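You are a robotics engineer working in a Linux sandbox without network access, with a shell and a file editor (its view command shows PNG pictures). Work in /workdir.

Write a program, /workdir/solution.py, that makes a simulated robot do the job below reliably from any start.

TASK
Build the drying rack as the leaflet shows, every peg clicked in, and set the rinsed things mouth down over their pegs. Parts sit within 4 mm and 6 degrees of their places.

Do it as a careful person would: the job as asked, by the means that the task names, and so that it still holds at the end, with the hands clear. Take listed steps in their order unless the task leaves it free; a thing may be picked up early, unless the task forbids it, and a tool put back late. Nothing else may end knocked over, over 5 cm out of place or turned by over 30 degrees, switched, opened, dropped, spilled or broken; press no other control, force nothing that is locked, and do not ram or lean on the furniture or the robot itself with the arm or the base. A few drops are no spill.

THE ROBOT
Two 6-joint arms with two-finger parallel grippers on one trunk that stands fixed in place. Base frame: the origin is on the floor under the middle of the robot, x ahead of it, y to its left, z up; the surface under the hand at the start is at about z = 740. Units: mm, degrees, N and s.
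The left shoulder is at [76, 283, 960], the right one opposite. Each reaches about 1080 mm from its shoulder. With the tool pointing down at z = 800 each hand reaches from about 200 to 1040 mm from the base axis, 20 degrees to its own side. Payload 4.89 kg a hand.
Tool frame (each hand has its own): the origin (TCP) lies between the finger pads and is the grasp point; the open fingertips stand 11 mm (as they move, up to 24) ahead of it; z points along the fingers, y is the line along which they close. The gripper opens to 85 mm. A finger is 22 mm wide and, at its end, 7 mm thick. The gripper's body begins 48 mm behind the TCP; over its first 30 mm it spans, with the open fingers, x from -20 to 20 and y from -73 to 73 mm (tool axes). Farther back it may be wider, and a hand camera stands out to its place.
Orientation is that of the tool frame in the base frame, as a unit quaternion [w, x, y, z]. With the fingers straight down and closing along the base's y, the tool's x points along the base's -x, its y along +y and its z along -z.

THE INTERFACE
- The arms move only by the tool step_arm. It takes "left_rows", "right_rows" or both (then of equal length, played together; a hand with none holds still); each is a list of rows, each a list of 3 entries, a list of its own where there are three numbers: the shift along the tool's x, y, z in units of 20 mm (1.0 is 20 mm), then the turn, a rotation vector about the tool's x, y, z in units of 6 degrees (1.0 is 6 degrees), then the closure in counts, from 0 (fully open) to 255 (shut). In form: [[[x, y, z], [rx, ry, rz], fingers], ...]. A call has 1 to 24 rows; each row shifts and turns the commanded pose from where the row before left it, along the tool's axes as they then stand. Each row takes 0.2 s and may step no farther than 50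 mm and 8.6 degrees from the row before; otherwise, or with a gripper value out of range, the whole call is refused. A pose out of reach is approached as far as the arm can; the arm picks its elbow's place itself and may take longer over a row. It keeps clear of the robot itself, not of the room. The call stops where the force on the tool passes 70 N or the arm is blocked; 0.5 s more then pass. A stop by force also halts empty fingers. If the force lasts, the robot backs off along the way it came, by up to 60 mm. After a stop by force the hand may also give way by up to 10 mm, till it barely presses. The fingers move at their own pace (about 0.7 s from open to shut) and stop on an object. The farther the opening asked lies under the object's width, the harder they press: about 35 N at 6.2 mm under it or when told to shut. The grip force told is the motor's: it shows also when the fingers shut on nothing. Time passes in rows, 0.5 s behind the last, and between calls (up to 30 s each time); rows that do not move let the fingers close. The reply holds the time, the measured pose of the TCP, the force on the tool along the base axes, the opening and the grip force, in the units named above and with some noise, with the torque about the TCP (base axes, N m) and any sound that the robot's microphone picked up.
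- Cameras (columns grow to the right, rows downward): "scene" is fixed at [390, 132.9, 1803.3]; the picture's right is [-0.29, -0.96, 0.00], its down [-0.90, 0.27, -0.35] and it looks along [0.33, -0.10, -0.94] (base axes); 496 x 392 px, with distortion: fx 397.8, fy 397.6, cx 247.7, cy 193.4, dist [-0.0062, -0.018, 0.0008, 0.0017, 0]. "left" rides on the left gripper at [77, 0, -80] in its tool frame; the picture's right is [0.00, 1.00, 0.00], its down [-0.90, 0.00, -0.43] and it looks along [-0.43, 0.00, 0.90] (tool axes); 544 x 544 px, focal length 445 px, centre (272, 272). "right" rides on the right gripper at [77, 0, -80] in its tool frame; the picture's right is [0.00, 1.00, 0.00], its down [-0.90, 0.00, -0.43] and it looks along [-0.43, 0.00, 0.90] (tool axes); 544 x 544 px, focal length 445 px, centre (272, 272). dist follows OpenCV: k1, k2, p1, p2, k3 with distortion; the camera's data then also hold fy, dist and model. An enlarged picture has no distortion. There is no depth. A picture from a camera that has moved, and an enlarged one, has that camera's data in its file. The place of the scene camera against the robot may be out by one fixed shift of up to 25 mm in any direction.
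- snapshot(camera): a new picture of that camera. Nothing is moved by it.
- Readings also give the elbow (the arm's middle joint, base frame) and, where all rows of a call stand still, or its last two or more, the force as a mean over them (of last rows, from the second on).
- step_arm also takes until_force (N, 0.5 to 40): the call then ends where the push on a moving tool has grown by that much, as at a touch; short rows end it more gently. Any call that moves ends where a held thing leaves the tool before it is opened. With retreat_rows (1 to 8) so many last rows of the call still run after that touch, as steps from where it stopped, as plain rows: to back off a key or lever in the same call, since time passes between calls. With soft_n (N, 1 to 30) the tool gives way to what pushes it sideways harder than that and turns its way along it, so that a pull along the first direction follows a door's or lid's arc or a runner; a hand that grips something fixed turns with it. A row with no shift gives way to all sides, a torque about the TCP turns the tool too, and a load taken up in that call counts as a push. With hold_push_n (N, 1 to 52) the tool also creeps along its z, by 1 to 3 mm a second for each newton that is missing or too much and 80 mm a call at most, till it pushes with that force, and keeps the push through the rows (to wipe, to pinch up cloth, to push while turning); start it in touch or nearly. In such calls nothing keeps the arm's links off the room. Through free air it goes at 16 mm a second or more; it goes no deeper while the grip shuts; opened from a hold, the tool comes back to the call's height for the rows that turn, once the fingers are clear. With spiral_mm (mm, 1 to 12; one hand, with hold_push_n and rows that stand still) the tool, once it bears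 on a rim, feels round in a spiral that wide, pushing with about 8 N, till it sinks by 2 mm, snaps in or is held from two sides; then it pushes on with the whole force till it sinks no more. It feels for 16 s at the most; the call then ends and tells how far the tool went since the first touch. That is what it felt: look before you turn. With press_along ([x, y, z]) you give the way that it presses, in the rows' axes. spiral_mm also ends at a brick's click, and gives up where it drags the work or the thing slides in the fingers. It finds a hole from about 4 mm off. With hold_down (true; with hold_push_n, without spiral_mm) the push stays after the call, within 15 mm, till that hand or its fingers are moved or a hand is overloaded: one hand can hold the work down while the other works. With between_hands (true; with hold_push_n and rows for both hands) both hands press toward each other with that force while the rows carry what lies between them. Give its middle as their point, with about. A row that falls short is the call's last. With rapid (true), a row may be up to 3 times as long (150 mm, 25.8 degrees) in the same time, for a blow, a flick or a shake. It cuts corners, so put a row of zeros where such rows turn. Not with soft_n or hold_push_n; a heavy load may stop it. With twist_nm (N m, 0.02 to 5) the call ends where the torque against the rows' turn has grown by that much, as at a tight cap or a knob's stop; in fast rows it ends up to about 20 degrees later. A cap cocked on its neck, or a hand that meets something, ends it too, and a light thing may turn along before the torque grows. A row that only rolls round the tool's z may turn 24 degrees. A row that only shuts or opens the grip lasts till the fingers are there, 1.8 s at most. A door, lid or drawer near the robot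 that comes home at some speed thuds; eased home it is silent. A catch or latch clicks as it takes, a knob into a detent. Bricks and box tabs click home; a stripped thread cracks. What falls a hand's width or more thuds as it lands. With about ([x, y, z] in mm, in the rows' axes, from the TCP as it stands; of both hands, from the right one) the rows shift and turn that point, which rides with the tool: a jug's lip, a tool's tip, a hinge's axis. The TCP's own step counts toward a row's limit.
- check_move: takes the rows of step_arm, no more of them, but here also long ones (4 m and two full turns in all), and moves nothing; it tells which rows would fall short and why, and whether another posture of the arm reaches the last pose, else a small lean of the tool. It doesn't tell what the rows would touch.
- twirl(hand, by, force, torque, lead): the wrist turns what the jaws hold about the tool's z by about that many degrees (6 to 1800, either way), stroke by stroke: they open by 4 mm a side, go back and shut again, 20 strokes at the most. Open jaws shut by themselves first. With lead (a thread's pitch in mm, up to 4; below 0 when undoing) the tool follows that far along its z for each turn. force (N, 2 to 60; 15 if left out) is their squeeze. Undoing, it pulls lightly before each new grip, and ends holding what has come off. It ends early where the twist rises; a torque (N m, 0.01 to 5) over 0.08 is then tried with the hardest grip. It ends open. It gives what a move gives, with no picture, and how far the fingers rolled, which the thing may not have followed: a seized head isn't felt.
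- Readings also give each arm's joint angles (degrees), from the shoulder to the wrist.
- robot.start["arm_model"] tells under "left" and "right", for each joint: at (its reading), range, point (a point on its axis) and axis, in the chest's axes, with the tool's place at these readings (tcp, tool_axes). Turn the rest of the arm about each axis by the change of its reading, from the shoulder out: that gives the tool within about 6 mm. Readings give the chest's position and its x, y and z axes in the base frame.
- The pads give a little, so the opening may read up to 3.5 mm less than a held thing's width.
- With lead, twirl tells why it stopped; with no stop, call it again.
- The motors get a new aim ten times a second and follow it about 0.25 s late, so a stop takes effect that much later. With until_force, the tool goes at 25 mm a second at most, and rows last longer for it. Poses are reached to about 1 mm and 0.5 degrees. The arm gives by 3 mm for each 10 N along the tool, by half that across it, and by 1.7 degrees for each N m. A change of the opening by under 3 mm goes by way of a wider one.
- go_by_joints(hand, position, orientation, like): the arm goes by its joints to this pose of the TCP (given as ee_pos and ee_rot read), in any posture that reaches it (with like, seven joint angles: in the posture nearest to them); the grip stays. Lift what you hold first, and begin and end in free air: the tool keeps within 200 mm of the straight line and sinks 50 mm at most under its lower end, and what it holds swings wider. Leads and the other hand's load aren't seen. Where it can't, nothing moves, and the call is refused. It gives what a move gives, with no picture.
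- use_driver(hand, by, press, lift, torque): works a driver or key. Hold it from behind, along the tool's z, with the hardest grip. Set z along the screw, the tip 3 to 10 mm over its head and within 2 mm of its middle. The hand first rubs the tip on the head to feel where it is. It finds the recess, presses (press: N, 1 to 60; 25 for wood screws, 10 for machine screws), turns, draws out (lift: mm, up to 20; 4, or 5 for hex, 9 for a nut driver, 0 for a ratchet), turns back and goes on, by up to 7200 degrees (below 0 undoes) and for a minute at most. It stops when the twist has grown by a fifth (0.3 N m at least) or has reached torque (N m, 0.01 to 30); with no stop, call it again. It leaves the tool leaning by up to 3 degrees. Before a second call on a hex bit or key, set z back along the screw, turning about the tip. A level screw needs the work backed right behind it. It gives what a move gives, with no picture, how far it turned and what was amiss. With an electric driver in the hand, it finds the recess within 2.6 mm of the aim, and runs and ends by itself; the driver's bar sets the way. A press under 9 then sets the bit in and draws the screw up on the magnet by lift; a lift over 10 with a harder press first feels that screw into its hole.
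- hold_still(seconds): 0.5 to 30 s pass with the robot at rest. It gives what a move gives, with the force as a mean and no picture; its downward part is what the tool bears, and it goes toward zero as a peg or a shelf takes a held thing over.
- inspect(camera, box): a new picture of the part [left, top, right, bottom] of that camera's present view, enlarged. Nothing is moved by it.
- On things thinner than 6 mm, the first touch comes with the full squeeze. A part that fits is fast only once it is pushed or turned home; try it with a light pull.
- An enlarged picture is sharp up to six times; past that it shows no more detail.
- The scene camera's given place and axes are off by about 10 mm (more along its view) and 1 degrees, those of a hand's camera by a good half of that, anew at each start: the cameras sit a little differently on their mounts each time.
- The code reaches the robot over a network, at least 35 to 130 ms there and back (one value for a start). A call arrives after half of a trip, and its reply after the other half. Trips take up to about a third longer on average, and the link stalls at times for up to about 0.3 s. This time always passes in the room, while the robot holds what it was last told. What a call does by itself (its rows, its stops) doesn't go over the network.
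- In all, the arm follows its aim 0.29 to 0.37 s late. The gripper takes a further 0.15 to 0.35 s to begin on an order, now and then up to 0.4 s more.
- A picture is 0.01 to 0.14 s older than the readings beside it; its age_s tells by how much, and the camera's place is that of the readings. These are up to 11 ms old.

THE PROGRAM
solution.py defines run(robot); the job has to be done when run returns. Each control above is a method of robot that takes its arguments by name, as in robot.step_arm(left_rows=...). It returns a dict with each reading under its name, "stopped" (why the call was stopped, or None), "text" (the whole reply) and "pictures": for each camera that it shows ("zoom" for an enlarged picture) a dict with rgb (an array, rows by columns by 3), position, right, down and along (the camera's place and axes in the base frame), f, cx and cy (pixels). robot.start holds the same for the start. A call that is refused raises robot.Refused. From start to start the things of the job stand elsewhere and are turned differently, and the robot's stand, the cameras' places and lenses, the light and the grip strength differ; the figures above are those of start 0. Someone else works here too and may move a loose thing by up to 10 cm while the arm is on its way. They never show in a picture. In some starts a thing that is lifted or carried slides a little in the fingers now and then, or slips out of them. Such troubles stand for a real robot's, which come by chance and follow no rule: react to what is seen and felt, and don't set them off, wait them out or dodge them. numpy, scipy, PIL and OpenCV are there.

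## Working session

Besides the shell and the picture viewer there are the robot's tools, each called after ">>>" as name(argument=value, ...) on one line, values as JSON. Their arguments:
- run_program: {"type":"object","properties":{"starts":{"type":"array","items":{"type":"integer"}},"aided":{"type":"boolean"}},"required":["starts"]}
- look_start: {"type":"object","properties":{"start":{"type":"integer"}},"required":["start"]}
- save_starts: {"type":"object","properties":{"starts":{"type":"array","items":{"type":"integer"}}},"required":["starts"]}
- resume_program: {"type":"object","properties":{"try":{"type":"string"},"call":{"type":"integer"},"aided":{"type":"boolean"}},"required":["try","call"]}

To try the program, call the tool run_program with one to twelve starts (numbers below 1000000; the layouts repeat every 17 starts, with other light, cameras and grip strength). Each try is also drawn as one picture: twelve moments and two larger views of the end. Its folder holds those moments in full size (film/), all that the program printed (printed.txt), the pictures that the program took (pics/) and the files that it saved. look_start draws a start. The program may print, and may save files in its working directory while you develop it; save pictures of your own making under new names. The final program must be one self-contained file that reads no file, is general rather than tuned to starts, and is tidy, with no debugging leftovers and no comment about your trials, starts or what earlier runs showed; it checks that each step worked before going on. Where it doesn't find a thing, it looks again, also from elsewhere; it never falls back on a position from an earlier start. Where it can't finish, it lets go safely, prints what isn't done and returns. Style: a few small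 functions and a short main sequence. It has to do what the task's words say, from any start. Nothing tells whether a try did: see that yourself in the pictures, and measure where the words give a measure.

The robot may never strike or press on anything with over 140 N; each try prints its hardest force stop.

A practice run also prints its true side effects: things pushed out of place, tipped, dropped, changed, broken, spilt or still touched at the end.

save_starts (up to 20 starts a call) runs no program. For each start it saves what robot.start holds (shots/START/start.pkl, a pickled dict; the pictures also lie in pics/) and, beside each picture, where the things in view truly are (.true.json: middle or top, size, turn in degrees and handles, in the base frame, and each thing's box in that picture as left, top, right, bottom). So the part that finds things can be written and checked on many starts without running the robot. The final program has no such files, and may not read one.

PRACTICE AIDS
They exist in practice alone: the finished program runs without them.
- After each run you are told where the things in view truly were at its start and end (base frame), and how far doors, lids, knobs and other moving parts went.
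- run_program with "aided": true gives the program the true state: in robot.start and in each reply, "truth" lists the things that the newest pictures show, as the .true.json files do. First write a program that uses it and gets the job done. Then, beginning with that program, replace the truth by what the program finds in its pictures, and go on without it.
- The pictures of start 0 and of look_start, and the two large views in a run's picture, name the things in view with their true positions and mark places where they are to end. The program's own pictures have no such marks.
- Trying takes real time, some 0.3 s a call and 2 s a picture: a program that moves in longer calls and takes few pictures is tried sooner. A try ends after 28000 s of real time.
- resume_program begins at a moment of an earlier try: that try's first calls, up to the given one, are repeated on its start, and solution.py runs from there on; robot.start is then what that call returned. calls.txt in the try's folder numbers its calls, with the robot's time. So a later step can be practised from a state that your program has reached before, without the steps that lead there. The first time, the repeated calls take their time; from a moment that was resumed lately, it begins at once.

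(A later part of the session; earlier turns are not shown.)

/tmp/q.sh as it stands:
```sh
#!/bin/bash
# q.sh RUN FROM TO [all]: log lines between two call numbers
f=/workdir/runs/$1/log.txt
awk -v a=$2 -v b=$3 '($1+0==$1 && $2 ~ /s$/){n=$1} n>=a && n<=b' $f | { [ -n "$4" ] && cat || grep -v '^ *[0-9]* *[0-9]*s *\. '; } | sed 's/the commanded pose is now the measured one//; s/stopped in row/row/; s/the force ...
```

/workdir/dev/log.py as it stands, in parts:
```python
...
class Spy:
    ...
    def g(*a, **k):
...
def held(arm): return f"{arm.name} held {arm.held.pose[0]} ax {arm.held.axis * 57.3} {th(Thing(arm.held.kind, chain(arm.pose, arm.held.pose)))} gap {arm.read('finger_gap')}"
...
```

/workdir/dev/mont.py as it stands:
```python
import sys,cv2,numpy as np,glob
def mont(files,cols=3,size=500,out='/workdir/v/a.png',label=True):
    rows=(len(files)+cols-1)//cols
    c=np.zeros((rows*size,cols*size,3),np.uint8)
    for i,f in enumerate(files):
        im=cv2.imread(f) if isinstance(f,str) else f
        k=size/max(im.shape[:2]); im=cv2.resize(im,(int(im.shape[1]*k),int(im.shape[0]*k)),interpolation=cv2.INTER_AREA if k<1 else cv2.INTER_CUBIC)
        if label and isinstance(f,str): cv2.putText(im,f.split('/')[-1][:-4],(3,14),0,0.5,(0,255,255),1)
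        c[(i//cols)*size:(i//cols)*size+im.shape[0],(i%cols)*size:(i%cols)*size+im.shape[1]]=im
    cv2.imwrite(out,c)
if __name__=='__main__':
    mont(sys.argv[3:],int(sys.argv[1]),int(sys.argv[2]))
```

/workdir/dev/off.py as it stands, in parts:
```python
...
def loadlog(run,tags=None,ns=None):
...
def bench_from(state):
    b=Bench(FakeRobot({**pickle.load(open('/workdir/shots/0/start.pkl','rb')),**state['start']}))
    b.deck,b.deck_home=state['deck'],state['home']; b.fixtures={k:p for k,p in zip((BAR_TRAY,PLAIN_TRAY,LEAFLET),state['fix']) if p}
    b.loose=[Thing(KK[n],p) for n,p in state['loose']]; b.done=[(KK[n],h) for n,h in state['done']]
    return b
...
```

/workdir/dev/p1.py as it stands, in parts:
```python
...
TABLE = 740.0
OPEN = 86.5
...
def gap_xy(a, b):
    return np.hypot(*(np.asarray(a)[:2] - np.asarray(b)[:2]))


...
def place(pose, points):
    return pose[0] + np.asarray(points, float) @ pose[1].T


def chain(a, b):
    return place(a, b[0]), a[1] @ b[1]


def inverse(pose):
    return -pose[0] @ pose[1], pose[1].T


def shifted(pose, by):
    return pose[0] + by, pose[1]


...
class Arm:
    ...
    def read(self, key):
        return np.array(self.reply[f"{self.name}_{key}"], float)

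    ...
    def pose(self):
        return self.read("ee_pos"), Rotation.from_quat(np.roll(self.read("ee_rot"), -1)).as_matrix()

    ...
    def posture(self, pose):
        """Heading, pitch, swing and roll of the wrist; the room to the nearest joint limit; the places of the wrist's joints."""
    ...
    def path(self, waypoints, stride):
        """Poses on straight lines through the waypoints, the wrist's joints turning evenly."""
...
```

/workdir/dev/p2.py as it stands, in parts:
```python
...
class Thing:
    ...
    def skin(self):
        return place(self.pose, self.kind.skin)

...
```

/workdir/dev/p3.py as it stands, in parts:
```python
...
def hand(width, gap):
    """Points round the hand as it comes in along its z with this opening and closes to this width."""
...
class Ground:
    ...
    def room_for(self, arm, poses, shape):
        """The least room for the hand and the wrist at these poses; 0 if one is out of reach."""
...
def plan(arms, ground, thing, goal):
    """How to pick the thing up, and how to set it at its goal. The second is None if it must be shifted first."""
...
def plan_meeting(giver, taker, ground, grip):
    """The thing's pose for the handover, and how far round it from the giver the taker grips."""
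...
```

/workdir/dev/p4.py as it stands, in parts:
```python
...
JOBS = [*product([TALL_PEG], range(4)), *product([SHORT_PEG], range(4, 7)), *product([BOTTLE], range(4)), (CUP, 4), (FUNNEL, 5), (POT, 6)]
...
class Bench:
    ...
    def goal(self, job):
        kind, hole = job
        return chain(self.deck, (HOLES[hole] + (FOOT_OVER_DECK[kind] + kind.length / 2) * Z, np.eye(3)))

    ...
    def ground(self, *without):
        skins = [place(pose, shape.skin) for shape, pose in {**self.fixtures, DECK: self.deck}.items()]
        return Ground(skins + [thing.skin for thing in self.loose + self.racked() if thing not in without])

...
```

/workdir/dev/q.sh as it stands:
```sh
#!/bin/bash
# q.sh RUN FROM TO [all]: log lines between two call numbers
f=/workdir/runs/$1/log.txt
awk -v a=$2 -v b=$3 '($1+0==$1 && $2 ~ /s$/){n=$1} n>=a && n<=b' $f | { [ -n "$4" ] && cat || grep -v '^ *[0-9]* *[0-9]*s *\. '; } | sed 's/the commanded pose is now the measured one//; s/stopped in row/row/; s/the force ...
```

>>> run_program(starts=[36,43,44,46,47,48,49], aided=true)

```text
start 36: the program ran to its end; ended at 1254 s after 697 calls; force stops 0; side effects: none; picture: runs/024_start36/film.png
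truly, at the start (base frame, mm): drip tray middle [715.0, -88.0, 748.0], turned -90.0 degrees; peg deck middle [602.0, 247.0, 765.0], turned 13.0 degrees; rinsed bottle middle [675.0, -547.0, 780.0], turned 153.0 degrees; rinsed bottle middle [609.0, -360.0, 784.0], turned -155.0 degrees; rinsed bottle middle [750.0, -375.0, 784.0], turned -166.0 degrees; rinsed bottle middle [701.0, -327.0, 784.0], turned 63.0 degrees; measuring cup middle [573.0, -148.0, 761.0], turned 46.0 degrees; yellow funnel middle [948.0, -388.0, 768.0], turned -131.0 degrees; lens pot middle [465.0, -108.0, 758.0], turned -95.0 degrees; tall peg middle [851.0, 389.0, 749.0], turned 2.0 degrees; tall peg middle [940.0, 196.0, 771.0], turned 98.0 degrees; tall peg middle [662.0, 108.0, 775.0], turned -45.0 degrees; tall peg middle [892.0, 199.0, 771.0], turned -135.0 degrees; short peg middle [928.0, 149.0, 756.0], turned -47.0 degrees; short peg middle [872.0, 381.0, 756.0], turned 132.0 degrees; short peg middle [825.0, -136.0, 756.0], turned 179.0 degrees
truly, at the end (base frame, mm): drip tray middle [716.0, -88.0, 748.0], turned -90.0 degrees; peg deck middle [715.0, -90.0, 763.0], turned -90.0 degrees; rinsed bottle middle [759.0, -60.0, 804.0], turned 49.0 degrees; rinsed bottle middle [759.0, 0.0, 804.0], turned 36.0 degrees; rinsed bottle middle [759.0, -181.0, 804.0], turned -174.0 degrees; rinsed bottle middle [760.0, -120.0, 804.0], turned -33.0 degrees; measuring cup middle [676.0, -10.0, 781.0], turned -145.0 degrees; yellow funnel middle [676.0, -90.0, 788.0], turned -111.0 degrees; lens pot middle [675.0, -171.0, 778.0], turned 157.0 degrees; tall peg middle [759.0, -180.0, 783.0], turned 22.0 degrees; tall peg middle [760.0, -119.0, 783.0], turned 97.0 degrees; tall peg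 middle [760.0, 0.0, 783.0], turned -47.0 degrees; tall peg middle [760.0, -60.0, 783.0], turned -156.0 degrees; short peg middle [675.0, -169.0, 768.0], turned 3.0 degrees; short peg middle [675.0, -90.0, 768.0], turned 91.0 degrees; short peg middle [675.0, -9.0, 768.0], turned -171.0 degrees

start 43: the program ran to its end; ended at 1471 s after 806 calls; force stops 0; side effects: none; picture: runs/024_start43/film.png
truly, at the start (base frame, mm): drip tray middle [665.0, -38.0, 748.0], turned -90.0 degrees; peg deck middle [569.0, 295.0, 765.0], turned -27.0 degrees; rinsed bottle middle [446.0, -299.0, 780.0], turned 168.0 degrees; rinsed bottle middle [722.0, -269.0, 784.0], turned 5.0 degrees; rinsed bottle middle [645.0, -345.0, 784.0], turned -172.0 degrees; rinsed bottle middle [892.0, -351.0, 780.0], turned 174.0 degrees; measuring cup middle [677.0, -497.0, 761.0], turned -56.0 degrees; yellow funnel middle [491.0, -218.0, 768.0], turned 168.0 degrees; lens pot middle [451.0, -35.0, 758.0], turned -42.0 degrees; tall peg middle [789.0, 231.0, 764.0], turned -103.0 degrees; tall peg middle [874.0, 343.0, 771.0], turned 129.0 degrees; tall peg middle [497.0, 36.0, 771.0], turned 63.0 degrees; tall peg middle [556.0, 26.0, 771.0], turned 122.0 degrees; short peg middle [783.0, 370.0, 751.0], turned 175.0 degrees; short peg middle [771.0, 465.0, 756.0], turned 54.0 degrees; short peg middle [769.0, -85.0, 756.0], turned 37.0 degrees
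truly, at the end (base frame, mm): drip tray middle [666.0, -38.0, 748.0], turned -90.0 degrees; peg deck middle [666.0, -38.0, 763.0], turned -90.0 degrees; rinsed bottle middle [710.0, 53.0, 804.0], turned -98.0 degrees; rinsed bottle middle [711.0, -68.0, 804.0], turned -146.0 degrees; rinsed bottle middle [710.0, -8.0, 804.0], turned 22.0 degrees; rinsed bottle middle [711.0, -128.0, 804.0], turned 86.0 degrees; measuring cup middle [626.0, 42.0, 781.0], turned -75.0 degrees; yellow funnel middle [626.0, -38.0, 788.0], turned 178.0 degrees; lens pot middle [626.0, -118.0, 778.0], turned 121.0 degrees; tall peg middle [711.0, -128.0, 783.0], turned -46.0 degrees; tall peg middle [710.0, -67.0, 783.0], turned 98.0 degrees; tall peg middle [709.0, 53.0, 783.0], turned 74.0 degrees; tall peg middle [710.0, -7.0, 783.0], turned 131.0 degrees; short peg middle [627.0, -118.0, 768.0], turned -125.0 degrees; short peg middle [626.0, -38.0, 768.0], turned 14.0 degrees; short peg middle [625.0, 42.0, 768.0], turned 57.0 degrees
Trouble: stopped in row 1 (left hand): the held thing left the tool; the commanded pose is now the measured one.
Trouble: the fingers did not close on the thing.

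start 44: the program ran to its end; ended at 1279 s after 704 calls; force stops 0; side effects: none; picture: runs/024_start44/film.png
truly, at the start (base frame, mm): drip tray middle [615.0, -88.0, 748.0], turned -90.0 degrees; peg deck middle [540.0, 277.0, 765.0], turned -21.0 degrees; rinsed bottle middle [821.0, -373.0, 780.0], turned -140.0 degrees; rinsed bottle middle [721.0, -409.0, 784.0], turned -94.0 degrees; rinsed bottle middle [517.0, -557.0, 780.0], turned 8.0 degrees; rinsed bottle middle [838.0, -447.0, 780.0], turned -155.0 degrees; measuring cup middle [636.0, -321.0, 765.0], turned -97.0 degrees; yellow funnel middle [395.0, -200.0, 768.0], turned -97.0 degrees; lens pot middle [478.0, -88.0, 758.0], turned 62.0 degrees; tall peg middle [817.0, 311.0, 771.0], turned 16.0 degrees; tall peg middle [785.0, 400.0, 771.0], turned 60.0 degrees; tall peg middle [489.0, 87.0, 771.0], turned 157.0 degrees; tall peg middle [790.0, 210.0, 771.0], turned -12.0 degrees; short peg middle [844.0, 228.0, 756.0], turned -130.0 degrees; short peg middle [572.0, 95.0, 756.0], turned -144.0 degrees; short peg middle [766.0, 320.0, 751.0], turned -176.0 degrees
truly, at the end (base frame, mm): drip tray middle [616.0, -88.0, 748.0], turned -90.0 degrees; peg deck middle [618.0, -90.0, 763.0], turned -90.0 degrees; rinsed bottle middle [662.0, -120.0, 804.0], turned -30.0 degrees; rinsed bottle middle [662.0, -60.0, 804.0], turned -56.0 degrees; rinsed bottle middle [661.0, 1.0, 804.0], turned -147.0 degrees; rinsed bottle middle [662.0, -180.0, 804.0], turned 6.0 degrees; measuring cup middle [579.0, -11.0, 781.0], turned 158.0 degrees; yellow funnel middle [576.0, -91.0, 788.0], turned -77.0 degrees; lens pot middle [577.0, -169.0, 778.0], turned -1.0 degrees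; tall peg middle [661.0, -180.0, 783.0], turned -24.0 degrees; tall peg middle [661.0, -60.0, 783.0], turned 20.0 degrees; tall peg middle [661.0, 0.0, 783.0], turned 157.0 degrees; tall peg middle [661.0, -120.0, 783.0], turned -33.0 degrees; short peg middle [578.0, -90.0, 768.0], turned -121.0 degrees; short peg middle [577.0, -10.0, 768.0], turned -154.0 degrees; short peg middle [578.0, -170.0, 768.0], turned 0.0 degrees
Trouble: the fingers did not close on the thing.

start 46: the program ran to its end; ended at 1187 s after 644 calls; force stops 0; side effects: none; picture: runs/024_start46/film.png
truly, at the start (base frame, mm): drip tray middle [665.0, -188.0, 748.0], turned -90.0 degrees; peg deck middle [551.0, 156.0, 764.0], turned 77.0 degrees; rinsed bottle middle [433.0, -376.0, 780.0], turned -167.0 degrees; rinsed bottle middle [738.0, -384.0, 784.0], turned -37.0 degrees; rinsed bottle middle [966.0, -457.0, 780.0], turned -106.0 degrees; rinsed bottle middle [741.0, -509.0, 784.0], turned -54.0 degrees; measuring cup middle [873.0, -469.0, 761.0], turned -36.0 degrees; yellow funnel middle [508.0, -325.0, 768.0], turned -2.0 degrees; lens pot middle [446.0, -464.0, 758.0], turned -102.0 degrees; tall peg middle [679.0, 44.0, 775.0], turned -176.0 degrees; tall peg middle [871.0, 60.0, 771.0], turned -73.0 degrees; tall peg middle [888.0, 138.0, 771.0], turned -45.0 degrees; tall peg middle [722.0, 278.0, 771.0], turned -55.0 degrees; short peg middle [705.0, 198.0, 760.0], turned 2.0 degrees; short peg middle [897.0, 199.0, 756.0], turned 149.0 degrees; short peg middle [579.0, 9.0, 760.0], turned -22.0 degrees
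truly, at the end (base frame, mm): drip tray middle [666.0, -188.0, 748.0], turned -90.0 degrees; peg deck middle [664.0, -189.0, 763.0], turned -90.0 degrees; rinsed bottle middle [707.0, -99.0, 804.0], turned 37.0 degrees; rinsed bottle middle [708.0, -160.0, 804.0], turned -113.0 degrees; rinsed bottle middle [707.0, -280.0, 804.0], turned 168.0 degrees; rinsed bottle middle [708.0, -219.0, 804.0], turned 63.0 degrees; measuring cup middle [624.0, -109.0, 781.0], turned 27.0 degrees; yellow funnel middle [625.0, -189.0, 788.0], turned 18.0 degrees; lens pot middle [623.0, -269.0, 778.0], turned -47.0 degrees; tall peg middle [708.0, -99.0, 783.0], turned 174.0 degrees; tall peg middle [708.0, -219.0, 783.0], turned -53.0 degrees; tall peg middle [708.0, -279.0, 783.0], turned -75.0 degrees; tall peg middle [708.0, -159.0, 783.0], turned -84.0 degrees; short peg middle [624.0, -269.0, 768.0], turned 118.0 degrees; short peg middle [625.0, -109.0, 768.0], turned -32.0 degrees; job tray middle [685.0, -463.0, 746.0], turned -78.0 degrees

start 47: the program ran to its end; ended at 1507 s after 798 calls; force stops 0; side effects: none; picture: runs/024_start47/film.png
truly, at the start (base frame, mm): drip tray middle [615.0, 12.0, 748.0], turned -90.0 degrees; peg deck middle [503.0, 337.0, 765.0], turned -14.0 degrees; rinsed bottle middle [395.0, -133.0, 780.0], turned 16.0 degrees; rinsed bottle middle [517.0, -115.0, 757.0], turned 9.0 degrees; rinsed bottle middle [467.0, -302.0, 780.0], turned -14.0 degrees; measuring cup middle [640.0, -253.0, 765.0], turned -106.0 degrees; yellow funnel middle [840.0, -247.0, 768.0], turned -89.0 degrees; lens pot middle [727.0, -262.0, 762.0], turned -61.0 degrees; tall peg middle [826.0, 301.0, 771.0], turned -79.0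 degrees; tall peg middle [750.0, 506.0, 771.0], turned 58.0 degrees; tall peg middle [814.0, 440.0, 771.0], turned -37.0 degrees; tall peg middle [738.0, 330.0, 764.0], turned -102.0 degrees; short peg middle [791.0, 275.0, 747.0], turned -97.0 degrees; short peg middle [508.0, 124.0, 756.0], turned -146.0 degrees; short peg middle [839.0, 369.0, 756.0], turned -180.0 degrees; job tray middle [633.0, -269.0, 746.0], turned -81.0 degrees
truly, at the end (base frame, mm): drip tray middle [615.0, 12.0, 748.0], turned -90.0 degrees; peg deck middle [614.0, 11.0, 763.0], turned -90.0 degrees; rinsed bottle middle [658.0, 101.0, 804.0], turned 55.0 degrees; rinsed bottle middle [659.0, -19.0, 804.0], turned 23.0 degrees; rinsed bottle middle [658.0, -81.0, 804.0], turned -29.0 degrees; rinsed bottle middle [659.0, 39.0, 804.0], turned 106.0 degrees; measuring cup middle [575.0, 92.0, 781.0], turned -5.0 degrees; yellow funnel middle [574.0, 12.0, 788.0], turned -98.0 degrees; lens pot middle [573.0, -69.0, 778.0], turned -60.0 degrees; tall peg middle [658.0, -20.0, 783.0], turned -99.0 degrees; tall peg middle [658.0, 100.0, 783.0], turned 18.0 degrees; tall peg middle [658.0, 40.0, 783.0], turned -68.0 degrees; tall peg middle [658.0, -80.0, 783.0], turned -150.0 degrees; short peg middle [574.0, -69.0, 768.0], turned 54.0 degrees; short peg middle [575.0, 91.0, 768.0], turned -166.0 degrees; face cloth middle [558.0, -758.0, 759.0], its own corners [[604.0, -859.0, 743.0], [611.0, -722.0, 746.0], [521.0, -630.0, 743.0], [481.0, -810.0, 744.0]], 32% lying open
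Trouble: there is no free way for the arm.

start 48: the program ran to its end; ended at 1609 s after 847 calls; force stops 0; side effects: none; picture: runs/024_start48/film.png
truly, at the start (base frame, mm): drip tray middle [567.0, -151.0, 748.0], turned 11.0 degrees; peg deck middle [642.0, 177.0, 763.0], turned -103.0 degrees; rinsed bottle middle [604.0, -395.0, 784.0], turned -95.0 degrees; rinsed bottle middle [728.0, -398.0, 784.0], turned -171.0 degrees; rinsed bottle middle [918.0, -392.0, 780.0], turned -12.0 degrees; rinsed bottle middle [470.0, -441.0, 780.0], turned 164.0 degrees; measuring cup middle [684.0, -319.0, 765.0], turned 17.0 degrees; yellow funnel middle [674.0, -594.0, 768.0], turned -20.0 degrees; lens pot middle [377.0, -181.0, 758.0], turned -3.0 degrees; tall peg middle [697.0, 4.0, 771.0], turned -172.0 degrees; tall peg middle [818.0, 313.0, 771.0], turned 135.0 degrees; tall peg middle [851.0, 119.0, 749.0], turned 108.0 degrees; tall peg middle [883.0, 149.0, 771.0], turned 102.0 degrees; short peg middle [872.0, 261.0, 747.0], turned 76.0 degrees; short peg middle [824.0, 234.0, 760.0], turned 128.0 degrees; job tray middle [684.0, -409.0, 746.0], turned -80.0 degrees
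truly, at the end (base frame, mm): drip tray middle [568.0, -151.0, 748.0], turned 11.0 degrees; peg deck middle [568.0, -152.0, 763.0], turned 11.0 degrees; rinsed bottle middle [530.0, -115.0, 804.0], turned -35.0 degrees; rinsed bottle middle [588.0, -105.0, 804.0], turned 50.0 degrees; rinsed bottle middle [647.0, -92.0, 804.0], turned -18.0 degrees; rinsed bottle middle [470.0, -126.0, 804.0], turned 35.0 degrees; measuring cup middle [497.0, -207.0, 781.0], turned -156.0 degrees; yellow funnel middle [575.0, -190.0, 788.0], turned 18.0 degrees; lens pot middle [653.0, -177.0, 778.0], turned 12.0 degrees; tall peg middle [471.0, -126.0, 783.0], turned -172.0 degrees; tall peg middle [589.0, -104.0, 783.0], turned 49.0 degrees; tall peg middle [648.0, -93.0, 783.0], turned -173.0 degrees; tall peg middle [530.0, -115.0, 783.0], turned 104.0 degrees; short peg middle [575.0, -192.0, 768.0], turned -113.0 degrees; short peg middle [497.0, -206.0, 768.0], turned 77.0 degrees; short peg middle [654.0, -177.0, 768.0], turned -46.0 degrees
Trouble: stopped in row 15 (left hand): the held thing left the tool; the commanded pose is now the measured one.

start 49: the program ran to its end; ended at 1623 s after 871 calls; force stops 0; side effects: none; picture: runs/024_start49/film.png
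truly, at the start (base frame, mm): drip tray middle [665.0, -38.0, 748.0], turned -90.0 degrees; peg deck middle [618.0, 306.0, 764.0], turned 163.0 degrees; rinsed bottle middle [619.0, -225.0, 784.0], turned 179.0 degrees; rinsed bottle middle [660.0, -461.0, 780.0], turned -53.0 degrees; rinsed bottle middle [738.0, -484.0, 780.0], turned 74.0 degrees; rinsed bottle middle [904.0, -320.0, 780.0], turned 38.0 degrees; measuring cup middle [443.0, -21.0, 761.0], turned -80.0 degrees; yellow funnel middle [727.0, -392.0, 772.0], turned 128.0 degrees; lens pot middle [538.0, 1.0, 758.0], turned 94.0 degrees; tall peg middle [878.0, 374.0, 771.0], turned 10.0 degrees; tall peg middle [774.0, 453.0, 771.0], turned -104.0 degrees; tall peg middle [835.0, 307.0, 771.0], turned -84.0 degrees; tall peg middle [771.0, 29.0, 771.0], turned 178.0 degrees; short peg middle [830.0, 236.0, 756.0], turned -8.0 degrees; short peg middle [528.0, 91.0, 756.0], turned 0.0 degrees; short peg middle [663.0, 104.0, 747.0], turned -76.0 degrees
truly, at the end (base frame, mm): drip tray middle [665.0, -38.0, 748.0], turned -90.0 degrees; peg deck middle [663.0, -39.0, 763.0], turned -90.0 degrees; rinsed bottle middle [705.0, 52.0, 804.0], turned 81.0 degrees; rinsed bottle middle [708.0, -10.0, 804.0], turned -107.0 degrees; rinsed bottle middle [708.0, -130.0, 804.0], turned -38.0 degrees; rinsed bottle middle [708.0, -70.0, 804.0], turned -175.0 degrees; measuring cup middle [623.0, 41.0, 781.0], turned 12.0 degrees; yellow funnel middle [623.0, -39.0, 788.0], turned 158.0 degrees; lens pot middle [623.0, -118.0, 778.0], turned -12.0 degrees; tall peg middle [708.0, -129.0, 783.0], turned -29.0 degrees; tall peg middle [707.0, -9.0, 783.0], turned -133.0 degrees; tall peg middle [707.0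, -70.0, 783.0], turned -114.0 degrees; tall peg middle [706.0, 52.0, 784.0], turned 177.0 degrees; short peg middle [623.0, -39.0, 768.0], turned 23.0 degrees; short peg middle [623.0, 40.0, 768.0], turned -1.0 degrees; short peg middle [624.0, -119.0, 768.0], turned -153.0 degrees
Trouble: stopped in row 19 (left hand): the held thing left the tool; the commanded pose is now the measured one.
Trouble: stopped in row 8 (left hand): the held thing left the tool; the commanded pose is now the measured one.
Trouble: the cup is not where it was seen.
```

```bash
cd /workdir; tr ' ' '\n' < /tmp/mem.txt | sort -n | tail -1; for d in runs/024_*; do echo "$d snaps $(grep -c 'snap' $d/log.txt)"; grep -h '!!\|heard' $d/log.txt | grep -v 'heard: snap$' | sed 's/the commanded pose is now the measured one//' | cut -c1-220; done
```

```text
runs/024_start36 snaps 7
runs/024_start43 snaps 7
 303   542s     > left {} [500.6 154.6 886.1] F [ 0.6 -0.9 -0.2] gap 21.0 | heard: thud
 304   543s   !! put_down stopped in row 1 (left hand): the held thing left the tool; 
 700  1287s    !! take the fingers did not close on the thing
 700  1287s   !! pick the fingers did not close on the thing
runs/024_start44 snaps 7
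 276   479s    !! take the fingers did not close on the thing
 276   479s   !! pick the fingers did not close on the thing
runs/024_start46 snaps 7
runs/024_start47 snaps 7
 114   202s    !! examine the bottle is not where it was seen
 431   829s   !! hand_over there is no free way for the arm
runs/024_start48 snaps 7
 150   280s     > left {} [562.7 -60.  935. ] F [-0.3 -1.1  0.7] gap 3.2 | heard: thud stopped in row 15 (left hand): the held thing left the tool; 
 150   280s   !! set_on_rack stopped in row 15 (left hand): the held thing left the tool; 
runs/024_start49 snaps 7
 286   524s     > left {} [522.3 159.8 885.2] F [ 0.4 -0.8  0.5] gap 21.7 | heard: thud stopped in row 19 (left hand): the held thing left the tool; 
 286   524s   !! put_down stopped in row 19 (left hand): the held thing left the tool; 
 510   953s     > left {} [ 515.6  -92.5 1001. ] F [-2.3  0.2  1.9] gap 22.1 | heard: thud stopped in row 8 (left hand): the held thing left the tool; 
 510   953s   !! set_on_rack stopped in row 8 (left hand): the held thing left the tool; 
 691  1300s   !! examine the cup is not where it was seen
```

View /workdir/runs/024_start48/film.png

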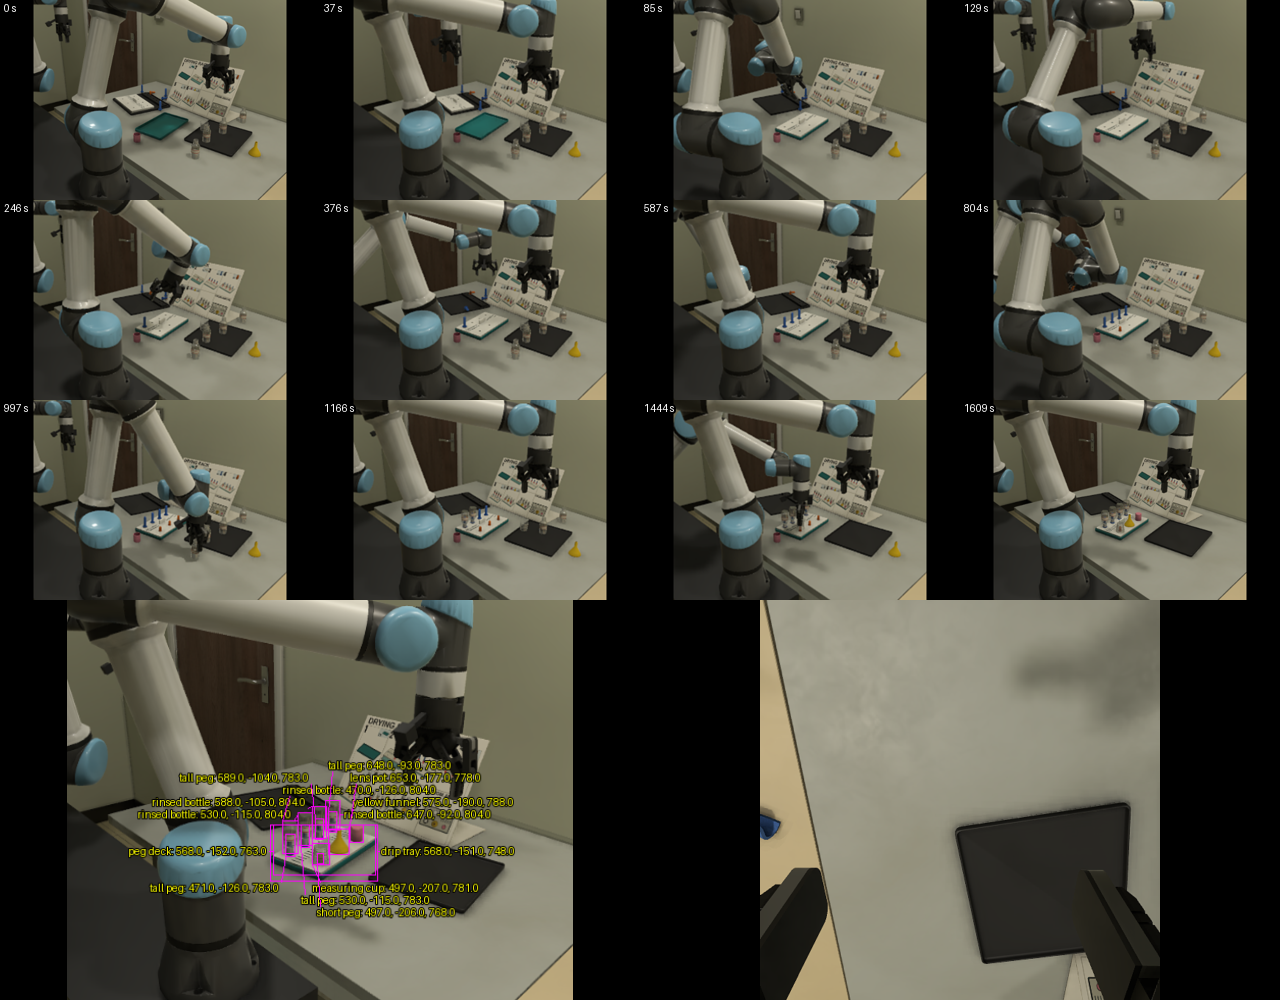

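```bash
cd /workdir; W=190; dev/q.sh 024_start43 286 304 all | cut -c1-190; echo; dev/q.sh 024_start49 270 286 all | cut -c1-190
```

```text
 286   501s     . left 6 {} [578.7 -59.1 892.7] F [ 0.9 -0.1  0.7] gap 85.3
 288   506s     . left 17 {} [659.8   1.6 892.8] F [0.2 0.4 0.4] gap 85.3
 289   506s      rated 0.84 short peg [626.7 -38.1 769.1] tilt 0 err [ 0.7 -0.1  1.1] ttilt 0
 289   506s   = short peg [626.5 -37.6 768. ] tilt 0 err [0.5 0.4 0. ] ttilt 0 cpu 0.7
 289   506s persist install ('short peg', 6)
 289   506s  examine short peg [782.3 369.9 755. ]
 290   510s     . left 16 {} [784.6 393.6 883.9] F [-0.5 -0.2 -0.2] gap 85.3
 292   515s     . left 18 {} [760.9 359.7 888.6] F [-0.1 -0.6 -0.9] gap 85.3
 293   515s      rated 0.83 short peg [783.2 369.3 751.6] tilt 92 err [ 0.2 -0.7  0.6] ttilt 95
 293   515s   = short peg [783.2 369.3 751.6] tilt 92 err [ 0.2 -0.7  0.6] ttilt 95 rated 0.83 cpu 1.1
 293   515s  plan 
 293   515s   = left w-21 at [776.2 370.3 770.5] tilt 2 gap 50 cost 14 -> None cpu 5.1
 293   515s  pick 
 294   526s     . left 20 {} [775.1 366.7 850.7] F [ 1.1 -0.3 -0.5] gap 49.1
 295   526s      rated 0.32 short peg [783.2 369.3 752. ] tilt 95 err [ 0.2 -0.7  1. ] ttilt 95
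 295   526s   take short peg [783.2 369.3 752. ] tilt 95 err [ 0.2 -0.7  1. ] ttilt 95
 296   530s      . left 2 {'until_force': 8} [775.6 369.3 778.9] F [0.7 0.2 0.2] gap 49.1
 297   531s      . left 1 {'until_force': 5} [775.8 370.3 770.3] F [0.1 0.4 0.4] gap 49.1
 298   532s      . left 1 {'until_force': 5} [776.2 368.7 771.4] F [-0.4 -1.2 -1. ] gap 49.1
 299   533s      . left 1 {'until_force': 5} [776.3 368.6 770.1] F [-0.5  0.2  0.1] gap 49.1
 300   534s      . left 1 {'until_force': 5} [775.3 369.3 771.3] F [-1.3 -0.9 -0.3] gap 49.1
 301   535s      . left 1 {} [775.3 369.2 771.2] F [ 0.6  0.  -0.6] gap 31.9
 301   535s    = left held [ 7.6 -0.  19.4] ax [ 0.  57.3 -0. ] short peg [783.2 369.1 751.9] tilt 95 err [0.2 0.1 0.9] ttilt 93 gap 31.9 cpu 0.0
 302   537s    . left 4 {} [776.2 369.4 801. ] F [ 0.3 -1.   1.2] gap 31.9
 302   537s  put_down 
 303   542s     > left {} [500.6 154.6 886.1] F [ 0.6 -0.9 -0.2] gap 21.0 | heard: thud
 304   543s     > left {} [500.2 154.4 886.3] F [-0.8  0.9  1.5] gap 21.0 | row 1 (left hand): the held thing left the tool; 
 304   543s   !! put_down row 1 (left hand): the held thing left the tool; 
 304   543s  free_hands 
 304   543s   let_go 

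 270   481s      . left 2 {} [622.9 -38.7 794.8] F [-0.2  0.2 -0.3] gap 30.5
 271   483s      . left 3 {} [621.2 -39.4 863.8] F [ 1.1 -0.1  0.5] gap 30.5
 271   483s  verify 
 272   485s     . left 6 {} [577.5 -58.4 892.1] F [-0.5  0.  -0.7] gap 85.2
 274   490s     . left 17 {} [659.4  -1.  892.9] F [-0.1  0.3 -0.1] gap 85.2
 275   490s      rated 0.80 short peg [623.2 -39.5 769.6] tilt 0 err [-0.8  0.5  1.6] ttilt 0
 275   490s   = short peg [623.9 -38.7 768. ] tilt 0 err [-0.1  1.3  0. ] ttilt 0 cpu 0.6
 275   490s persist install ('short peg', 6)
 275   490s  examine short peg [662.1 104.  747. ]
 276   493s     . left 13 {} [671.9 125.5 878.5] F [-0.5 -0.1 -0.2] gap 85.2
 278   498s     . left 18 {} [638.6 103.6 879.2] F [ 0.4 -0.7  0.8] gap 85.2
 279   498s      rated 0.90 short peg [662.5 103.9 747.2] tilt 93 err [-0.5 -0.1  0.2] ttilt 95
 279   498s   = short peg [662.5 103.9 747.2] tilt 93 err [-0.5 -0.1  0.2] ttilt 95 rated 0.90 cpu 1.0
 279   498s  plan 
 279   498s   = left w-19 at [661.4 105.4 766.1] tilt 3 gap 42 cost 14 -> None cpu 8.0
 279   498s  pick 
 280   510s     . left 14 {} [657.1 103.7 847. ] F [-0.1 -0.1 -0.6] gap 41.6
 281   510s      rated 0.89 short peg [662.5 104.2 748. ] tilt 94 err [-0.5  0.2  1. ] ttilt 95
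 281   510s   take short peg [662.5 104.2 748. ] tilt 94 err [-0.5  0.2  1. ] ttilt 95
 282   514s      . left 2 {'until_force': 8} [660.  105.2 773.5] F [ 0.5 -0.8  0. ] gap 42.1
 283   515s      . left 1 {'until_force': 5} [661.6 105.6 766.6] F [ 0.4  0.2 -0.9] gap 42.1
 284   517s      . left 1 {} [661.6 105.6 766.5] F [ 0.5 -0.2 -0.3] gap 32.5
 284   517s    = left held [ 1.6  0.  18.7] ax [ 8.  56.7 -0. ] short peg [663.  104.2 747.9] tilt 94 err [0.  0.2 0.9] ttilt 92 gap 32.5 cpu 0.0
 285   519s    . left 4 {} [661.7 106.5 797.2] F [ 0.4  0.1 -0.5] gap 32.5
 285   519s  put_down 
 286   524s     > left {} [522.3 159.8 885.2] F [ 0.4 -0.8  0.5] gap 21.7 | heard: thud row 19 (left hand): the held thing left the tool; 
 286   524s   !! put_down row 19 (left hand): the held thing left the tool; 
 286   524s  free_hands 
 286   524s   let_go 
```

```bash
cd /workdir; dev/q.sh 024_start44 262 283 all | cut -c1-190; echo;  dev/q.sh 024_start43 688 701 all | cut -c1-190; echo; dev/q.sh 024_start48 138 150 all | cut -c1-190; echo; dev/q.sh 024_start49 498 510 all | cut -c1-190; echo; dev/q.sh 024_start47 420 436 all | cut -c1-190
```

```text
 263   451s     . left 17 {} [614.9 -53.4 892.3] F [-0.1  0.2  0.6] gap 84.6
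 264   451s      rated 0.90 short peg [577.6 -89.2 769.4] tilt 0 err [ 0.6 -0.2  1.4] ttilt 0
 264   451s   = short peg [577.  -88.8 768. ] tilt 0 err [0.  0.2 0. ] ttilt 0 cpu 0.6
 264   451s persist install ('short peg', 6)
 264   451s  examine short peg [767.9 318.7 754.4]
 265   454s     . left 12 {} [756.6 341.  885.8] F [ 0.1 -0.1 -0.4] gap 84.6
 267   459s     . left 18 {} [754.3 300.2 885.8] F [ 0.2 -1.5  0.8] gap 84.6
 268   459s      rated 0.89 short peg [766.8 318.8 752.8] tilt 96 err [ 0.8 -1.2  1.8] ttilt 95
 268   459s   = short peg [766.8 318.8 752.8] tilt 96 err [ 0.8 -1.2  1.8] ttilt 95 rated 0.89 cpu 0.9
 268   459s  plan 
 268   459s   = left w-89 at [765.3 318.2 775.6] tilt 21 gap 50 cost 28 -> None cpu 4.7
 268   459s  pick 
 269   469s     . left 20 {} [736.8 320.7 851.4] F [-0.4  0.3  0.8] gap 50.3
 270   469s      rated 0.86 short peg [766.9 318.8 752.6] tilt 96 err [ 0.9 -1.2  1.6] ttilt 95
 270   469s   take short peg [766.9 318.8 752.6] tilt 96 err [ 0.9 -1.2  1.6] ttilt 95
 271   473s      . left 2 {'until_force': 8} [762.4 319.  782.9] F [ 0.7 -0.3 -0.9] gap 50.3
 272   474s      . left 1 {'until_force': 5} [765.7 317.5 774.9] F [ 0.   0.4 -0.1] gap 50.3
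 273   475s      . left 1 {'until_force': 5} [764.8 318.4 775.9] F [ 0.2 -0.3 -0.1] gap 50.3
 274   476s      . left 1 {'until_force': 5} [765.4 317.7 774.7] F [ 0.2 -0.7 -0.2] gap 50.3
 275   477s      . left 1 {'until_force': 5} [765.5 317.5 776.1] F [ 0.  -0.6  0.1] gap 50.3
 276   479s      . left 1 {} [765.6 317.4 777.7] F [0.1 0.3 4.1] gap 25.7
 276   479s    !! take the fingers did not close on the thing
 276   479s   !! pick the fingers did not close on the thing
 276   479s  free_hands 
 276   479s   put_down 
 277   485s      . left 24 {} [501.4 115.9 887.5] F [-0.9 -0.7  0.1] gap 25.7
 278   487s      . left 10 {} [414.4  48.1 795.4] F [ 0.9 -0.5 -0.1] gap 25.7
 279   488s      . left 1 {'until_force': 2.5} [414.6  47.  786.4] F [-0.7  0.3 -0.3] gap 25.7
 280   489s      . left 1 {'until_force': 2.5} [415.5  46.2 777.2] F [-0.5  1.1  0.1] gap 25.7
 281   490s      > left {'until_force': 2.5} [415.6  46.4 772.9] F [0.3 0.4 1.6] gap 25.7 | row 1 (left hand): touch; the commanded pose now lies on the row's line, as far along as the tool 
 281   490s    let_go 
 282   492s       . left 1 {} [415.5  46.4 772.9] F [ 0.1 -1.   0.5] gap 42.4
 283   493s       . left 3 {} [415.5  46.5 785.1] F [ 0.7  0.1 -0.1] gap 42.4

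 688  1260s      rated 0.81 funnel [627.8 -36.2 785.3] tilt 7 err [ 1.8  1.8 -2.7] ttilt 0
 688  1260s   = funnel [626.2 -38.6 788. ] tilt 0 err [ 0.2 -0.6  0. ] ttilt 0 cpu 0.8
 688  1260s persist install ('pot', 6)
 688  1260s  examine pot [452.1 -35.8 758.5]
 689  1263s     . right 12 {} [ 430.  -539.8 1048.2] F [ 0.5 -0.1 -0.9] gap 85.3
 690  1269s     . left 24 {} [432.8 -26.8 895.6] F [ 0.8 -0.4  0. ] gap 85.3
 691  1270s     . left 2 {} [433.9 -51.2 889. ] F [ 0.4 -1.   0.2] gap 85.3
 693  1275s     . left 18 {} [447.6 -11.3 890.7] F [0.  0.  0.5] gap 85.3
 694  1275s      rated 0.85 pot [451.4 -35.5 759. ] tilt 180 err [ 0.4 -0.5  1. ] ttilt 0
 694  1275s   = pot [451.4 -35.5 759. ] tilt 180 err [ 0.4 -0.5  1. ] ttilt 0 rated 0.85 cpu 1.5
 694  1275s  plan 
 694  1275s   = left w18 at [451.4 -35.5 783.4] tilt 0 gap 50 cost 0 -> right w15 at [ 627.  -118.6  799.4] tilt 0 gap 50 cost 0 cpu 0.4
 694  1275s  pick 
 695  1279s     . left 8 {} [451.7 -36.3 864.1] F [-0.7  0.   0.2] gap 49.3
 696  1279s      rated 0.95 pot [451.4 -35.7 758.8] tilt 179 err [ 0.4 -0.7  0.8] ttilt 0
 696  1279s   take pot [451.4 -35.7 758.8] tilt 179 err [ 0.4 -0.7  0.8] ttilt 0
 697  1283s      . left 2 {'until_force': 8} [450.9 -34.2 790.7] F [-0.1  0.   0.6] gap 49.3
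 698  1284s      . left 1 {'until_force': 5} [451.1 -35.7 783.6] F [ 0.8 -0.3  0.9] gap 49.3
 699  1285s      . left 1 {'until_force': 5} [451.1 -35.6 783.5] F [-0.2 -0.4  0.3] gap 49.3
 700  1287s      . left 1 {} [451.4 -35.2 783.2] F [-0.5  0.3  0.7] gap 21.2
 700  1287s    !! take the fingers did not close on the thing
 700  1287s   !! pick the fingers did not close on the thing
 700  1287s  free_hands 
 700  1287s   let_go 
 701  1288s      . left 1 {} [451.4 -35.2 783.3] F [ 1.  -0.6  0.1] gap 35.1

 138   247s      rated 0.84 tall peg [ 471.5 -124.   783.4] tilt 2 err [ 0.5 -0.   0.4] ttilt 2
 138   247s   = tall peg [ 470.7 -124.4  783. ] tilt 0 err [-0.3 -0.4  0. ] ttilt 2 cpu 0.8
 138   247s persist install ('tall peg', 1)
 138   247s  examine tall peg [818.2 312.6 770.8]
 139   252s     . right 16 {} [ 430.  -540.6 1051.9] F [-0.1 -0.5  0.1] gap 84.7
 140   256s     . left 19 {} [719.7 274.  926. ] F [ 0.5 -0.8  0.7] gap 84.8
 142   262s     . left 24 {} [778.4 411.1 925.1] F [ 0.2 -0.1  0.2] gap 84.8
 143   262s      rated 0.89 tall peg [818.  312.6 771.4] tilt 0 err [-0.  -0.4  0.4] ttilt 0
 143   262s   = tall peg [818.  312.6 771.4] tilt 0 err [-0.  -0.4  0.4] ttilt 0 rated 0.89 cpu 1.4
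 143   262s  plan 
 143   262s   = left w18 at [818.  312.6 803.7] tilt 0 gap 30.5 cost 0 -> left w17 at [ 529.6 -113.1  815.2] tilt 0 gap 30.5 cost 0 cpu 0.7
 143   262s  pick 
 144   269s     . left 17 {} [817.9 311.9 882.6] F [ 0.3 -0.6 -0.4] gap 30.3
 145   269s      rated 0.72 tall peg [817.9 312.7 771.4] tilt 0 err [-0.1 -0.3  0.4] ttilt 0
 145   269s   take tall peg [817.9 312.7 771.4] tilt 0 err [-0.1 -0.3  0.4] ttilt 0
 146   272s      . left 2 {'until_force': 8} [818.3 314.2 812. ] F [ 0.1  0.2 -0.4] gap 30.3
 147   273s      . left 1 {'until_force': 5} [818.  312.6 803.8] F [-0.8 -0.2  0.1] gap 30.3
 148   275s      . left 1 {} [818.  313.1 803.3] F [0.  0.4 0.1] gap 12.2
 148   275s    = left held [ 0.1  0.  32.4] ax [  0.    0.  -57.3] tall peg [817.9 312.9 770.9] tilt 0 err [-0.1 -0.1 -0.1] ttilt 0 gap 12.2 cpu 0.0
 149   276s    . left 4 {} [818.9 312.  834.4] F [ 0.2 -0.5  0.1] gap 12.2
 149   276s  set_on_rack 
 150   280s     > left {} [562.7 -60.  935. ] F [-0.3 -1.1  0.7] gap 3.2 | heard: thud row 15 (left hand): the held thing left the tool; 
 150   280s   !! set_on_rack row 15 (left hand): the held thing left the tool; 
 150   280s  free_hands 
 150   280s   let_go 

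 498   930s       rated 0.62 bottle [ 457.5 -120.6  998.2] tilt 65 err [-0.5  1.4  0.2] ttilt 115
 498   930s    = right held [-0.2  0.5 22.2] ax [ 0.  -0.1 57.3] bottle [ 457.5 -120.6  998.2] tilt 65 err [-0.5  1.4  0.2] ttilt 115 gap 33.8 cpu 0.5
 498   930s   take bottle [ 457.5 -120.6  998.2] tilt 65 err [-0.5  1.4  0.2] ttilt 115
 499   934s      . left 2 {'until_force': 8} [ 419.   -97.9 1019.8] F [ 0.6 -0.7  0.5] gap 53.3
 500   935s      . left 1 {'until_force': 5} [ 425.  -101.6 1015.2] F [ 0.2 -0.3  0. ] gap 53.3
 501   936s      . left 1 {'until_force': 5} [ 424.5 -102.2 1016. ] F [0.5 0.  0.2] gap 53.3
 502   938s      . left 1 {} [ 424.5 -102.2 1016.1] F [-0.4  0.6  0.4] gap 33.8
 502   938s    = left held [ 0.4  0.  41.7] ax [  0.    0.  -57.3] bottle [ 457.4 -120.7  998.3] tilt 65 err [-0.6  1.3  0.3] ttilt 115 gap 33.8 cpu 0.0
 502   938s   let_go 
 503   939s      . right 1 {} [ 475.  -131.1  989.2] F [-0.2 -0.5 -0.5] gap 54.1
 504   940s      . right 2 {} [ 485.6 -135.1  985.5] F [-0.4  0.2  1.3] gap 54.1
 505   942s      . right 3 {} [ 538.3 -167.8  957.8] F [-0.2  0.2  0.1] gap 54.1
 505   942s   check_hold 
 507   942s       rated 0.66 bottle [ 458.2 -120.6  998.2] tilt 65 err [0.2 1.4 0.2] ttilt 115
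 507   942s    = left held [ 0.6  0.5 42.4] ax [ -0.1  -0.3 -57.3] bottle [ 458.2 -120.6  998.2] tilt 65 err [0.2 1.4 0.2] ttilt 115 gap 33.8 cpu 0.5
 508   948s     . right 24 {} [ 460.2 -430.9 1040.9] F [ 0.3  0.2 -0.6] gap 84.8
 509   951s     . right 10 {} [ 428.9 -538.5 1050. ] F [ 0.5 -0.2  0.5] gap 84.8
 509   951s  set_on_rack 
 510   953s     > left {} [ 515.6  -92.5 1001. ] F [-2.3  0.2  1.9] gap 22.1 | heard: thud row 8 (left hand): the held thing left the tool; 
 510   953s   !! set_on_rack row 8 (left hand): the held thing left the tool; 
 510   953s  free_hands 
 510   953s   let_go 

 420   804s      rated 1.05 bottle [ 467.1 -302.3  779.4] tilt 180 err [ 0.1 -0.3 -0.6] ttilt 0
 420   804s   = bottle [ 467.1 -302.3  779.4] tilt 180 err [ 0.1 -0.3 -0.6] ttilt 0 rated 1.05 cpu 1.9
 420   804s  plan 
 420   804s   = left w15 at [ 467.1 -302.3  801.3] tilt 0 gap 51.5 cost 0 -> right w17 at [658.6  39.9 845.1] tilt 0 gap 51.5 cost 0 cpu 0.8
 420   804s  pick 
 421   812s     . right 24 {} [ 431.2 -528.6 1044.5] F [-0.1 -0.7 -0.8] gap 85.1
 422   813s     . right 2 {} [ 433.1 -541.4 1049. ] F [-0.5  0.7  0.2] gap 85.1
 423   818s     . left 22 {} [ 465.5 -301.2  882.7] F [-0.1 -0.6 -0.2] gap 51.3
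 424   818s      rated 0.69 bottle [ 467.2 -302.3  779.4] tilt 180 err [ 0.2 -0.3 -0.6] ttilt 0
 424   818s   take bottle [ 467.2 -302.3  779.4] tilt 180 err [ 0.2 -0.3 -0.6] ttilt 0
 425   823s      . left 2 {'until_force': 8} [ 467.3 -303.6  810. ] F [0.1 0.8 0.5] gap 51.3
 426   824s      . left 1 {'until_force': 5} [ 466.  -302.9  801.8] F [0.6 0.7 0.5] gap 51.3
 427   825s      . left 1 {'until_force': 5} [ 467.3 -301.5  800.8] F [ 0.   1.1 -0.2] gap 51.3
 428   826s      . left 1 {'until_force': 5} [ 467.3 -302.9  800. ] F [0.4 0.4 0.2] gap 51.3
 429   826s      . left 1 {'until_force': 5} [ 467.3 -302.8  801.1] F [-0.1 -0.1 -0.2] gap 51.3
 430   828s      . left 1 {} [ 467.3 -302.8  801.1] F [0.5 0.5 0.1] gap 33.3
 430   828s    = left held [ 0.5  0.  21.7] ax [ 0.   0.  57.3] bottle [ 467.  -302.4  779.4] tilt 180 err [-0.  -0.4 -0.6] ttilt 0 gap 33.3 cpu 0.0
 431   829s    . left 4 {} [ 467.  -301.8  831.4] F [ 0.6 -0.2 -0.9] gap 33.3
 431   829s  hand_over 
 431   829s   !! hand_over there is no free way for the arm
 431   829s  free_hands 
 431   829s   put_down 
 432   834s      . left 15 {} [422.8  99.9 830.8] F [ 1.2 -1.4  0.2] gap 33.3
 433   836s      . left 1 {'until_force': 2.5} [422.   99.5 822. ] F [-0.5 -0.8 -0.1] gap 33.3
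 434   837s      . left 1 {'until_force': 2.5} [421.8 101.  813.2] F [-0.2 -0.4 -1.3] gap 33.3
 435   838s      . left 1 {'until_force': 2.5} [419.4 100.4 804. ] F [ 0.4 -0.3  0.2] gap 33.3
 436   839s      > left {'until_force': 2.5} [420.6  98.5 801. ] F [ 0.2 -0.9  0.6] gap 33.3 | row 1 (left hand): touch; the commanded pose now lies on the row's line, as far along as the to
 436   839s    let_go 
```

```bash
cd /workdir; cat > /tmp/t11.py <<'E'
exec(open('dev/off.py').read())
V,S=loadlog('024_start47',ns=(424,)); n=max(k for k in S if k<=420); print(n); b=bench_from(S[n])
th=min(b.loose,key=lambda t:gap_xy(t.pose[0],(467,-302))); th.pose=(np.array([467.1,-302.3,779.4]),th.pose[1]); job=JOBS[len(b.done)]
tk,st=plan(b.arms,b.ground(th),th,b.goal(job)); b.loose.remove(th); g=b.ground()
arm=tk.arm; P=shifted(tk.pose,30*Z)
def setpose(arm,P): arm.reply={**arm.reply,arm.name+'_ee_pos':P[0],arm.name+'_ee_rot':np.roll(Rotation.from_matrix(P[1]).as_quat(),1)}
setpose(arm,P); arm.held=Thing(th.kind,inverse(tk.grip.pose))
m,roll=plan_meeting(arm,st.arm,g,st.grip); goal=chain(m,inverse(arm.held.pose)); print(m[0],m[1][:,2],arm.posture(P)[:2],arm.posture(goal)[:2])
shape=np.vstack([hand(0, OPEN)[::2],arm.held.skin[::10]])
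for level, limit in ((120, 2000), (170, 2000), (120, 650), (240, 560)):
    up, down = (shifted(pose, max(0, TABLE + level - place(pose, shape)[:, 2].min()) * Z) for pose in (arm.pose, goal))
    poses=arm.path([up,down],20); print(level,up[0],down[0],[int(arm.posture(p)[1]) for p in poses],[g.room_for(arm,[shifted(p,-10*Z)],shape) for p in poses])
E
python3 /tmp/t11.py
```

```text
415
[ 560.  120. 1000.] [-0.58 -0.69  0.42] (array([-51.28,  -0.  ,   0.  ,   1.28]), np.float64(40.34762870005061)) (array([  1.53, 125.12, -42.72,  64.49]), np.float64(29.27562299417737))
120 [ 467.1  -302.3   921.64] [ 572.75  135.2  1004.93] [31, 29, 26, 23, 20, 17, 15, 12, 9, 6, 3, 0, -1, -3, -4, -5, -4, -2, 0, 2, 5, 7, 10, 13, 16, 19, 22, 25, 28, 31, 33, 32, 31, 30, 29] [7, 7, 7, 7, 7, 7, 7, 7, 7, 7, 7, 7, 7, 0, 0, 0, 0, 7, 7, 7, 7, 7, 7, 7, 7, 7, 7, 7, 7, 7, 7, 7, 7, 7, 7]
170 [ 467.1  -302.3   971.64] [ 572.75  135.2  1054.93] [25, 22, 19, 15, 12, 8, 3, -1, -10, -14, -14, -14, -14, -14, -14, -14, -14, -14, -14, -14, -14, -2, 2, 7, 11, 15, 18, 22, 25, 29, 32, 32, 31, 30, 29] [7, 7, 7, 7, 7, 7, 7, 7, 0, 0, 0, 0, 0, 0, 0, 0, 0, 0, 0, 0, 0, 7, 7, 7, 7, 7, 7, 7, 7, 7, 7, 7, 7, 7, 7]
120 [ 467.1  -302.3   921.64] [ 572.75  135.2  1004.93] [31, 29, 26, 23, 20, 17, 15, 12, 9, 6, 3, 0, -1, -3, -4, -5, -4, -2, 0, 2, 5, 7, 10, 13, 16, 19, 22, 25, 28, 31, 33, 32, 31, 30, 29] [7, 7, 7, 7, 7, 7, 7, 7, 7, 7, 7, 7, 7, 0, 0, 0, 0, 7, 7, 7, 7, 7, 7, 7, 7, 7, 7, 7, 7, 7, 7, 7, 7, 7, 7]
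240 [ 467.1  -302.3  1041.64] [ 572.75  135.2  1124.93] [12, 7, 0, -14, -14, -14, -14, -14, -14, -14, -14, -14, -14, -14, -14, -14, -14, -14, -14, -14, -14, -14, -14, -14, -6, 3, 9, 14, 19, 23, 27, 31, 31, 30, 29] [7, 7, 7, 0, 0, 0, 0, 0, 0, 0, 0, 0, 0, 0, 0, 0, 0, 0, 0, 0, 0, 0, 0, 0, 0, 7, 7, 7, 7, 7, 7, 7, 7, 7, 7]
```

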